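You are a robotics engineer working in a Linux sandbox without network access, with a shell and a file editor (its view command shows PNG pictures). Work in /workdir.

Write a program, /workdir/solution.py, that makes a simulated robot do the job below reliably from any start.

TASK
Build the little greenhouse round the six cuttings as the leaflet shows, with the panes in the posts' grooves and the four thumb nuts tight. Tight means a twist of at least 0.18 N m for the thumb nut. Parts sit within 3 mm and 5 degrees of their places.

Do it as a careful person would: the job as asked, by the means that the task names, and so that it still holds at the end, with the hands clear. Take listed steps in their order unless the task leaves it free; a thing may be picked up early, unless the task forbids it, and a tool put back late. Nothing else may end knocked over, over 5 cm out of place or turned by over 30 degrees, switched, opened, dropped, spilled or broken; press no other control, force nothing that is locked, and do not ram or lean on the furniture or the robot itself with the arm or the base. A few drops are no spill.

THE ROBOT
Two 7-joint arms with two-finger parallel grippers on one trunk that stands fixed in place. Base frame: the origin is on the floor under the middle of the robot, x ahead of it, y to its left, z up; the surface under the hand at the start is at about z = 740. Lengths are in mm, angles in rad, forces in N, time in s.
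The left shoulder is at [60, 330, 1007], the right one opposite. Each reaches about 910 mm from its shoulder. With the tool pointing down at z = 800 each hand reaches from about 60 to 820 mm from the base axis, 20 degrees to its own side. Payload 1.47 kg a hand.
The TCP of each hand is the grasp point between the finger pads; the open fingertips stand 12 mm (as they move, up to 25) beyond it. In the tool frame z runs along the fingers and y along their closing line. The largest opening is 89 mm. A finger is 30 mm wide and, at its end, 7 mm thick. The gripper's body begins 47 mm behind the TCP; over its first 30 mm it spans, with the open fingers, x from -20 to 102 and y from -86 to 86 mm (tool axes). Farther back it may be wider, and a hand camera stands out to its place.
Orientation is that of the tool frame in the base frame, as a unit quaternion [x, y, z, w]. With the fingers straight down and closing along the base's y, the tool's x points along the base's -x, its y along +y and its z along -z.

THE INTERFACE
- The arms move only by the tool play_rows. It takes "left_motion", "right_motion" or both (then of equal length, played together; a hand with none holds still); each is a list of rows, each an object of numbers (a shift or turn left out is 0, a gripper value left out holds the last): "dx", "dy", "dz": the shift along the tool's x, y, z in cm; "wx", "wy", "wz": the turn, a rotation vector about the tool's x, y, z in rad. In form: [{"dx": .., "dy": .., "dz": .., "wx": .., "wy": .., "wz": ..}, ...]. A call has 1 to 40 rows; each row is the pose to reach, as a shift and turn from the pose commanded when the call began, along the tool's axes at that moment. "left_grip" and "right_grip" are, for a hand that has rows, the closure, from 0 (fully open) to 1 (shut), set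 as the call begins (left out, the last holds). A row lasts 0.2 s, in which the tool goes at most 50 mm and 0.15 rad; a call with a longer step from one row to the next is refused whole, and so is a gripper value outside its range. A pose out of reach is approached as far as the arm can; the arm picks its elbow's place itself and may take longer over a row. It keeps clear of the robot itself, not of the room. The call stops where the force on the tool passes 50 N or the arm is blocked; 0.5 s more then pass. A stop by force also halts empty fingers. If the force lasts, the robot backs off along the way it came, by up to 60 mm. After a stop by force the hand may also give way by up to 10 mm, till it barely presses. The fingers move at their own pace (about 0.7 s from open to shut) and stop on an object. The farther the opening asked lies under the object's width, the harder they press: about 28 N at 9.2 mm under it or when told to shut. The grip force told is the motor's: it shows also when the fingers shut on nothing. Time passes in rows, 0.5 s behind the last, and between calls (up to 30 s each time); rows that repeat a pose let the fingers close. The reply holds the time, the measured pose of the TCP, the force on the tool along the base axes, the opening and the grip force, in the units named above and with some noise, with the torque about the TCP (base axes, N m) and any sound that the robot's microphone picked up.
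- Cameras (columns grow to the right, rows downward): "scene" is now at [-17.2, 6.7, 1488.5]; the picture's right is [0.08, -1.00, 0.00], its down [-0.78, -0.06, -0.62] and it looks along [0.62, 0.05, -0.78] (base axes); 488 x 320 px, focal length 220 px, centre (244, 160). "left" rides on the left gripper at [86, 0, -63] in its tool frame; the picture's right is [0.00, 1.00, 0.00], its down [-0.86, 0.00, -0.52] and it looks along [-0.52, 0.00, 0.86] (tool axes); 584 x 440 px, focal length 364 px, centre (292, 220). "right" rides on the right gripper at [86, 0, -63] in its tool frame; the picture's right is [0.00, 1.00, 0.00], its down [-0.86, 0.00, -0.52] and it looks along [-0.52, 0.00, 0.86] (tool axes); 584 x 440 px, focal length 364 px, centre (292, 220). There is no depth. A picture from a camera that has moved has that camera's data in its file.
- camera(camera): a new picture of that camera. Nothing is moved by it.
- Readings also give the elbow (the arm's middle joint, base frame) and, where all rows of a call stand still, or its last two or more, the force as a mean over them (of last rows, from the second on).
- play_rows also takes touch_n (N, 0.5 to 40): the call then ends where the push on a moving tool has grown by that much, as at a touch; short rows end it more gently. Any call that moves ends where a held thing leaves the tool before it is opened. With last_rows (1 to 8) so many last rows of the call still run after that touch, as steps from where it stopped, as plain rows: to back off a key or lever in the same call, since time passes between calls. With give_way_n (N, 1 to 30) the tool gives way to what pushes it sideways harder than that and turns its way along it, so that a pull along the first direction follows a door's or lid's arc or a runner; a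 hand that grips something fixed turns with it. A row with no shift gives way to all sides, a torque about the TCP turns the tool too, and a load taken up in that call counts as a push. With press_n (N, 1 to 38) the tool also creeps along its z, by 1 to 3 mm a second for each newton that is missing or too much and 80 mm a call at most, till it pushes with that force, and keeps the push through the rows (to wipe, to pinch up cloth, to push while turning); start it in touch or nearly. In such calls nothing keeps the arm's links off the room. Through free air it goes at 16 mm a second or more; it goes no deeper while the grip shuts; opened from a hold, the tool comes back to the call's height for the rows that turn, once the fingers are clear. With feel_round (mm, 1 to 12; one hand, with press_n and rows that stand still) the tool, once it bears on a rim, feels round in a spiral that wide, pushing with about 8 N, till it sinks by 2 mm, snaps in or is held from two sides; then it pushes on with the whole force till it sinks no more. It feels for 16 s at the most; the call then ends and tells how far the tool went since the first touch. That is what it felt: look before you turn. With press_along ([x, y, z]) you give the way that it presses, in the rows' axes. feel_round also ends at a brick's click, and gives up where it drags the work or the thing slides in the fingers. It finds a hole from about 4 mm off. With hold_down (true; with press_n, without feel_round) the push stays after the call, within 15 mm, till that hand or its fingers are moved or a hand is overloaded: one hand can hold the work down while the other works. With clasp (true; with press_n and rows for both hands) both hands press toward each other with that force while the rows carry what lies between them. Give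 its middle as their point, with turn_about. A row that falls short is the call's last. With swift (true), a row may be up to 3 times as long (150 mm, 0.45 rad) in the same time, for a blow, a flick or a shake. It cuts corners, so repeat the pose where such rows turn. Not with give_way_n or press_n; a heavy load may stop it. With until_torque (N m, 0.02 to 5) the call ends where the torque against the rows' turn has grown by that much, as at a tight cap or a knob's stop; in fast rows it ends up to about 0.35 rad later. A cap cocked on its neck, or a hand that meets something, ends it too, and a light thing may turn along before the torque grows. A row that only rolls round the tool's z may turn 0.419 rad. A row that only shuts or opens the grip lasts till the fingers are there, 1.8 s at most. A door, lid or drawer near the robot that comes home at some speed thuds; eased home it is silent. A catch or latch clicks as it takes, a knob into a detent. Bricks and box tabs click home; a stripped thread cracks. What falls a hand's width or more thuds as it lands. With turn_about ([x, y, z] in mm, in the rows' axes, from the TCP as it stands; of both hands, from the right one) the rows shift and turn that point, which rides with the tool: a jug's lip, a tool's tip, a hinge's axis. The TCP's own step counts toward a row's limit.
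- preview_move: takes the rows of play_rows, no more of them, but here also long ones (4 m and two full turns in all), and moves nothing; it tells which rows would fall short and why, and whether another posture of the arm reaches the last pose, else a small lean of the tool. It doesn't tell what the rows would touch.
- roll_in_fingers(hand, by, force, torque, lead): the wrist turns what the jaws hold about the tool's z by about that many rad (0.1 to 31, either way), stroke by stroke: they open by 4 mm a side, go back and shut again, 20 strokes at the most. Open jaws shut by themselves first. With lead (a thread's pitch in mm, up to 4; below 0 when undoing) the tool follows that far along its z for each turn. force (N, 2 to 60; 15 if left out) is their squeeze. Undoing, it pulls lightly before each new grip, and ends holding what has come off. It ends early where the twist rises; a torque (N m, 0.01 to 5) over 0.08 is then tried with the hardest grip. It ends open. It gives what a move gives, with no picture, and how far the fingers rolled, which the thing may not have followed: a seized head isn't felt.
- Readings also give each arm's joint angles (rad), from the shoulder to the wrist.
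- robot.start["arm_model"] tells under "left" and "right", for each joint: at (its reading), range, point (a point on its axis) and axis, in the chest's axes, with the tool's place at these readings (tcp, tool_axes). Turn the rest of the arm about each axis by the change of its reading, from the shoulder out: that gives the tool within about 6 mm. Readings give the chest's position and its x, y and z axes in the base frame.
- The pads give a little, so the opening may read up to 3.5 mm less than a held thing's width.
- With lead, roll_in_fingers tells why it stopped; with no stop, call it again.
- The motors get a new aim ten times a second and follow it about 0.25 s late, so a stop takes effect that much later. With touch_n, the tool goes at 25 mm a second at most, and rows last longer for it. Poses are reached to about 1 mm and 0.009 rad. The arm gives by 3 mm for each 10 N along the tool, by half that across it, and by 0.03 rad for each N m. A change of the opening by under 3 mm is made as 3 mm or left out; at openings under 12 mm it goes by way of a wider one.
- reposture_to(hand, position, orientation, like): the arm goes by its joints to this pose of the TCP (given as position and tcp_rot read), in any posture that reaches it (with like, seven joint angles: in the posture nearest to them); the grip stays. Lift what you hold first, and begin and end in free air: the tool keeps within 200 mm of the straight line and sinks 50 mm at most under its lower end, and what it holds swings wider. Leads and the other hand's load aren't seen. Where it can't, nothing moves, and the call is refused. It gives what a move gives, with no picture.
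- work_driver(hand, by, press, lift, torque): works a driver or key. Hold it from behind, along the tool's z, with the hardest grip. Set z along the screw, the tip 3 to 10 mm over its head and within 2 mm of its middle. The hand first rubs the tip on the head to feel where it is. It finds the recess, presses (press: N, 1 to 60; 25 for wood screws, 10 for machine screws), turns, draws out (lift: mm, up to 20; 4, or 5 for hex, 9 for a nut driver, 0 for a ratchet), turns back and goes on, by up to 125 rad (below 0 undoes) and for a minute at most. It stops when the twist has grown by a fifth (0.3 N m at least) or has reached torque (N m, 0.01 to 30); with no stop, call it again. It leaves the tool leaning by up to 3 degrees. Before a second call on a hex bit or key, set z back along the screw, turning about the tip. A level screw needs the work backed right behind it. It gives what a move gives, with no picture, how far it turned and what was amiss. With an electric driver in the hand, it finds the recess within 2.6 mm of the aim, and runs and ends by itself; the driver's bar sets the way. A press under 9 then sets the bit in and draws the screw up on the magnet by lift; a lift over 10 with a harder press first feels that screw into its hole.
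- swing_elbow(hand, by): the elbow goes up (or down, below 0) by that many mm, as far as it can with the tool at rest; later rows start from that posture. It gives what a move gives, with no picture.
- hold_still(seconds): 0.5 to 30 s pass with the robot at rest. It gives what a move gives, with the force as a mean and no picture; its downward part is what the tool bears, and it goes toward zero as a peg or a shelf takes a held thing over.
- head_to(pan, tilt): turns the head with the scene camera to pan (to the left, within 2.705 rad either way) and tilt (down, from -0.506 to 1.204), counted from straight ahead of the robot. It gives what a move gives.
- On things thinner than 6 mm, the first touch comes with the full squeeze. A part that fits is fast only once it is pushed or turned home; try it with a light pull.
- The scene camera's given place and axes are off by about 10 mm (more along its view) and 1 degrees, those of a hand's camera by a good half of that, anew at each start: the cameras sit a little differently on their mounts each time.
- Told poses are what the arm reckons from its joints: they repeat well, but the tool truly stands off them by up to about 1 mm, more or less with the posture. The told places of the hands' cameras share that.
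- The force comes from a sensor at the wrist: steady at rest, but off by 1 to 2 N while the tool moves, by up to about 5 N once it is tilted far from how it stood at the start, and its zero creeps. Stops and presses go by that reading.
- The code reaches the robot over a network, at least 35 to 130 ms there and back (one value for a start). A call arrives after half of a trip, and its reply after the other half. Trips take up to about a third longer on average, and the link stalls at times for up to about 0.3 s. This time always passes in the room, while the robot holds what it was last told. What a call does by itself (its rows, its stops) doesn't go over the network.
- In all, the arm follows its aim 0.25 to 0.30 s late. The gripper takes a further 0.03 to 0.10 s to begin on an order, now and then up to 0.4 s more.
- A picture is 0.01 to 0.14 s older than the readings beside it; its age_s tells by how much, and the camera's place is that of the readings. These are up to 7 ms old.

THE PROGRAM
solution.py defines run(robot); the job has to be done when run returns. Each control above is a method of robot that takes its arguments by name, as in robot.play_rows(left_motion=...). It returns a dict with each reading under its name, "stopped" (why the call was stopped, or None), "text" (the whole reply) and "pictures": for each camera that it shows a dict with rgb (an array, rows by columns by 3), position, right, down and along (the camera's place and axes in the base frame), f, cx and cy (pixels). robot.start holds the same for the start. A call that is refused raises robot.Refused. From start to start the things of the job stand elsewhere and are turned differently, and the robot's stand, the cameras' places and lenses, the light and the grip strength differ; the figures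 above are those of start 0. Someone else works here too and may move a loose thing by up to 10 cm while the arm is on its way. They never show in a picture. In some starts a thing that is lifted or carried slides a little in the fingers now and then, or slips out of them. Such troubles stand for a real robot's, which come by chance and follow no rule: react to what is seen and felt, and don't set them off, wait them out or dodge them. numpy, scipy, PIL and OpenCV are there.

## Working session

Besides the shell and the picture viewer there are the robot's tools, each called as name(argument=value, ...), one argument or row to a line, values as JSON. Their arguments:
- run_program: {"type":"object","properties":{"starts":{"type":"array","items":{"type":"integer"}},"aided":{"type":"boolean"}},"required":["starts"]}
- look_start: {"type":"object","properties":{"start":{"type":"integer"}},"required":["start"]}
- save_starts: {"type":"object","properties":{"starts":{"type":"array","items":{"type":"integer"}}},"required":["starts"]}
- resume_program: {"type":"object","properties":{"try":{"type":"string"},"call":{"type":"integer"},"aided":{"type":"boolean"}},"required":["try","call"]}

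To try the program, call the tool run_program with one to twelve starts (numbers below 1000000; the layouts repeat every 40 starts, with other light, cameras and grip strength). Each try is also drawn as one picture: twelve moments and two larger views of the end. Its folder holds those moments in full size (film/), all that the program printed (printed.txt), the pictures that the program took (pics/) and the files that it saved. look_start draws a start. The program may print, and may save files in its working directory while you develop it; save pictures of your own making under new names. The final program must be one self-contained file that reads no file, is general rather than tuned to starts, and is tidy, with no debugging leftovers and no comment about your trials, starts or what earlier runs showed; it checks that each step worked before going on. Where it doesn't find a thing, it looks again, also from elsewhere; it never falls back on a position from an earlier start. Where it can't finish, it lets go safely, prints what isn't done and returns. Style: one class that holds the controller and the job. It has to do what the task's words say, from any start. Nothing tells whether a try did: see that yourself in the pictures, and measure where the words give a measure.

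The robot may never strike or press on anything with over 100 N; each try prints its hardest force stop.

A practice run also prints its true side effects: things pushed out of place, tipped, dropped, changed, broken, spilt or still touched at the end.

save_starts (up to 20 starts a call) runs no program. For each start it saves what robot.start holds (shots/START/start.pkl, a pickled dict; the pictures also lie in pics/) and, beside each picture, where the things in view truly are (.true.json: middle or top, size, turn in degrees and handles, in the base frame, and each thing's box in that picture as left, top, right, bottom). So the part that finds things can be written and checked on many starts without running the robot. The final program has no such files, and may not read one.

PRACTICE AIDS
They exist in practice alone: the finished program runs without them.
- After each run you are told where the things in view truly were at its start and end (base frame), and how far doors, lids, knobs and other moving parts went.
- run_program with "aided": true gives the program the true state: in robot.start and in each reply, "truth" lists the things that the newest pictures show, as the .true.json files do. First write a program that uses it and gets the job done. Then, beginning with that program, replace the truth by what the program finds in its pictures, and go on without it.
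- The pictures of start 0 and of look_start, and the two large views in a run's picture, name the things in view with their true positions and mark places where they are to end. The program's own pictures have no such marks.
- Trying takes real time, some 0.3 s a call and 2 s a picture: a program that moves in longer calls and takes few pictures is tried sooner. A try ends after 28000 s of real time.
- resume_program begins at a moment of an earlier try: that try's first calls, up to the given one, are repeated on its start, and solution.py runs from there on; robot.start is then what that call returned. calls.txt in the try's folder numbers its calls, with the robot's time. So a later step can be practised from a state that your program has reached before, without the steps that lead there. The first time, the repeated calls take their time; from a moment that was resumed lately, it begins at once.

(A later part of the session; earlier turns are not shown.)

View /workdir/v/b.png

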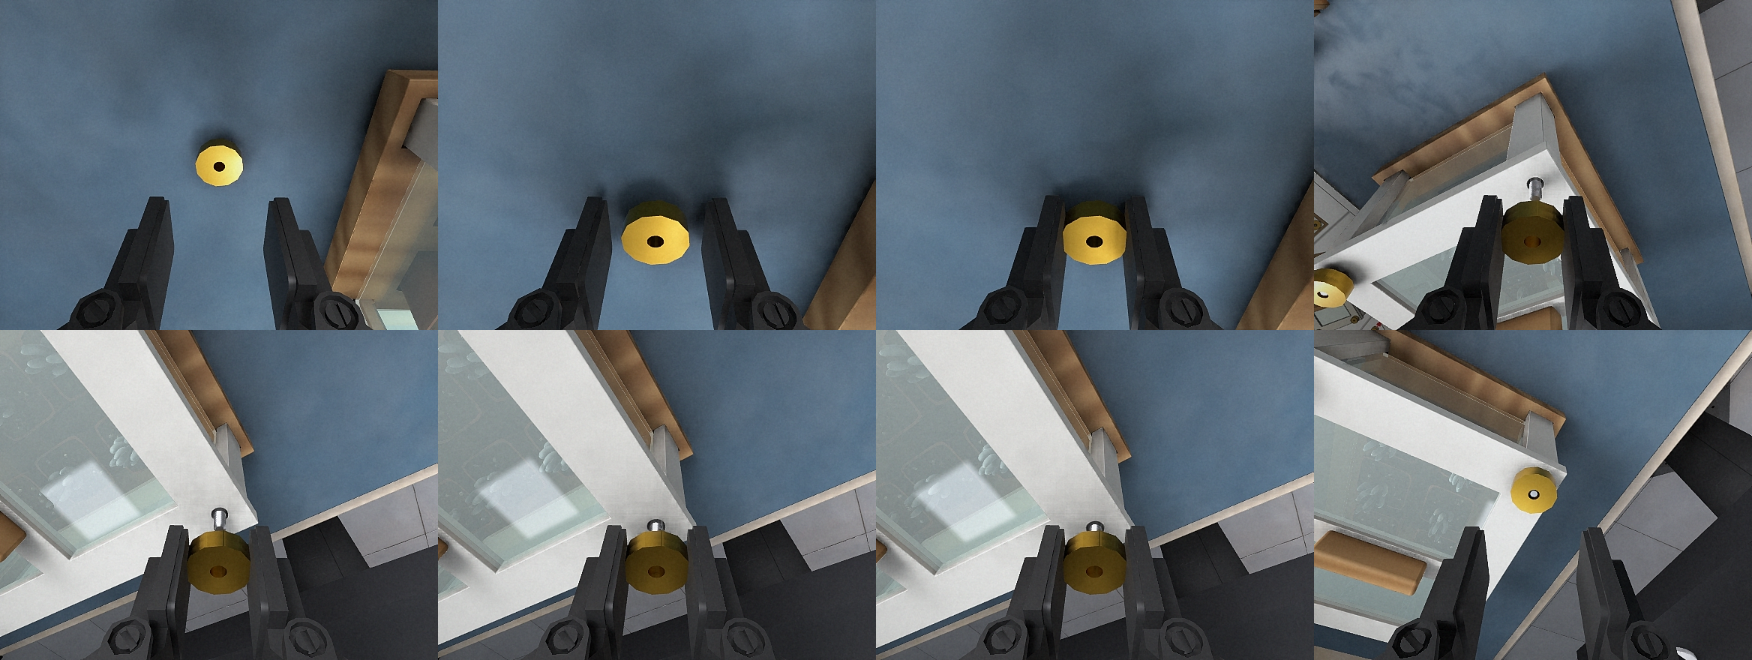

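```bash
cd /workdir && for d in runs/065_*; do echo "$d rolls: $(grep -c roll_in_fingers $d/calls.txt)"; cmp $d/solution.py solution.py; done; grep -n roll_in runs/065_start549/calls.txt; python3 - <<'E'
import cv2,glob,numpy as np
a=cv2.imread('runs/065_start502/film/11_1553s.png'); print(a.shape)
h,w=a.shape[:2]
c=cv2.resize(a[int(h*.3):int(h*.68),int(w*.3):int(w*.6)],(876,660),interpolation=cv2.INTER_CUBIC)
P={int(p.split('/')[-1].split('_')[0]):p for p in glob.glob('runs/065_start549/pics/*.png')}
K=sorted(P)[-12:-4]
ims=[]
for k in K[-4:]:
    im=cv2.resize(cv2.imread(P[k]),(438,330)); cv2.putText(im,'549 #%d'%k,(4,16),0,.55,(0,255,255),2); ims.append(im)
r=np.vstack([np.hstack(ims[:2]),np.hstack(ims[2:])])
cv2.imwrite('v/b.png',np.hstack([c,r]))
E
```

```text
runs/065_start501 rolls: 12
runs/065_start502 rolls: 12
runs/065_start505 rolls: 12
runs/065_start507 rolls: 12
runs/065_start521 rolls: 12
runs/065_start523 rolls: 12
runs/065_start526 rolls: 12
runs/065_start529 rolls: 12
runs/065_start549 rolls: 12
runs/065_start557 rolls: 12
533:533 982.5 s roll_in_fingers
534:534 1043.6 s roll_in_fingers
535:535 1077.5 s roll_in_fingers
559:559 1177.3 s roll_in_fingers
560:560 1237.1 s roll_in_fingers
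561:561 1271.8 s roll_in_fingers
583:583 1369.0 s roll_in_fingers
584:584 1429.0 s roll_in_fingers
585:585 1461.8 s roll_in_fingers
626:626 1598.4 s roll_in_fingers
627:627 1659.5 s roll_in_fingers
661:661 1747.1 s roll_in_fingers
(400, 640, 3)
```

View /workdir/v/b.png

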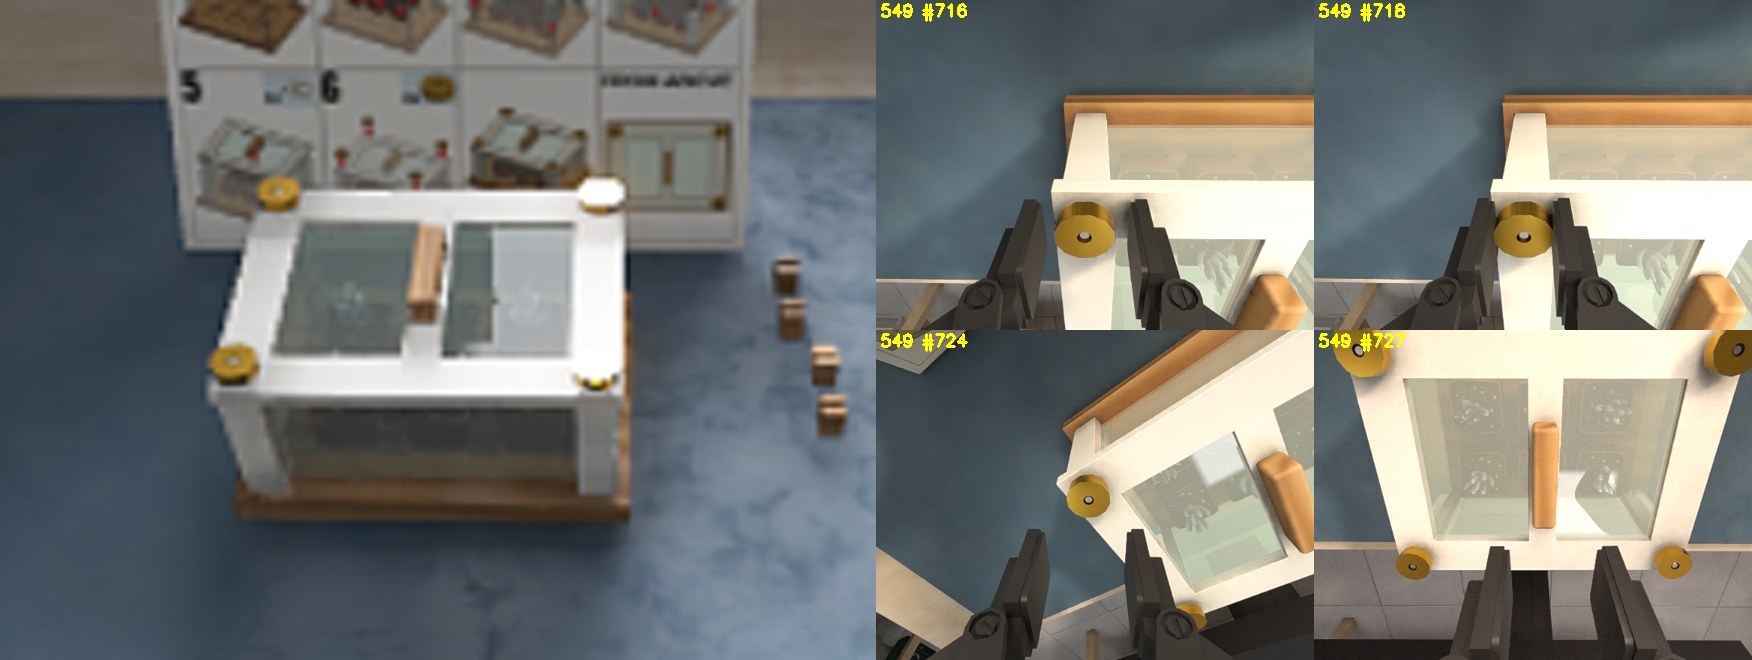

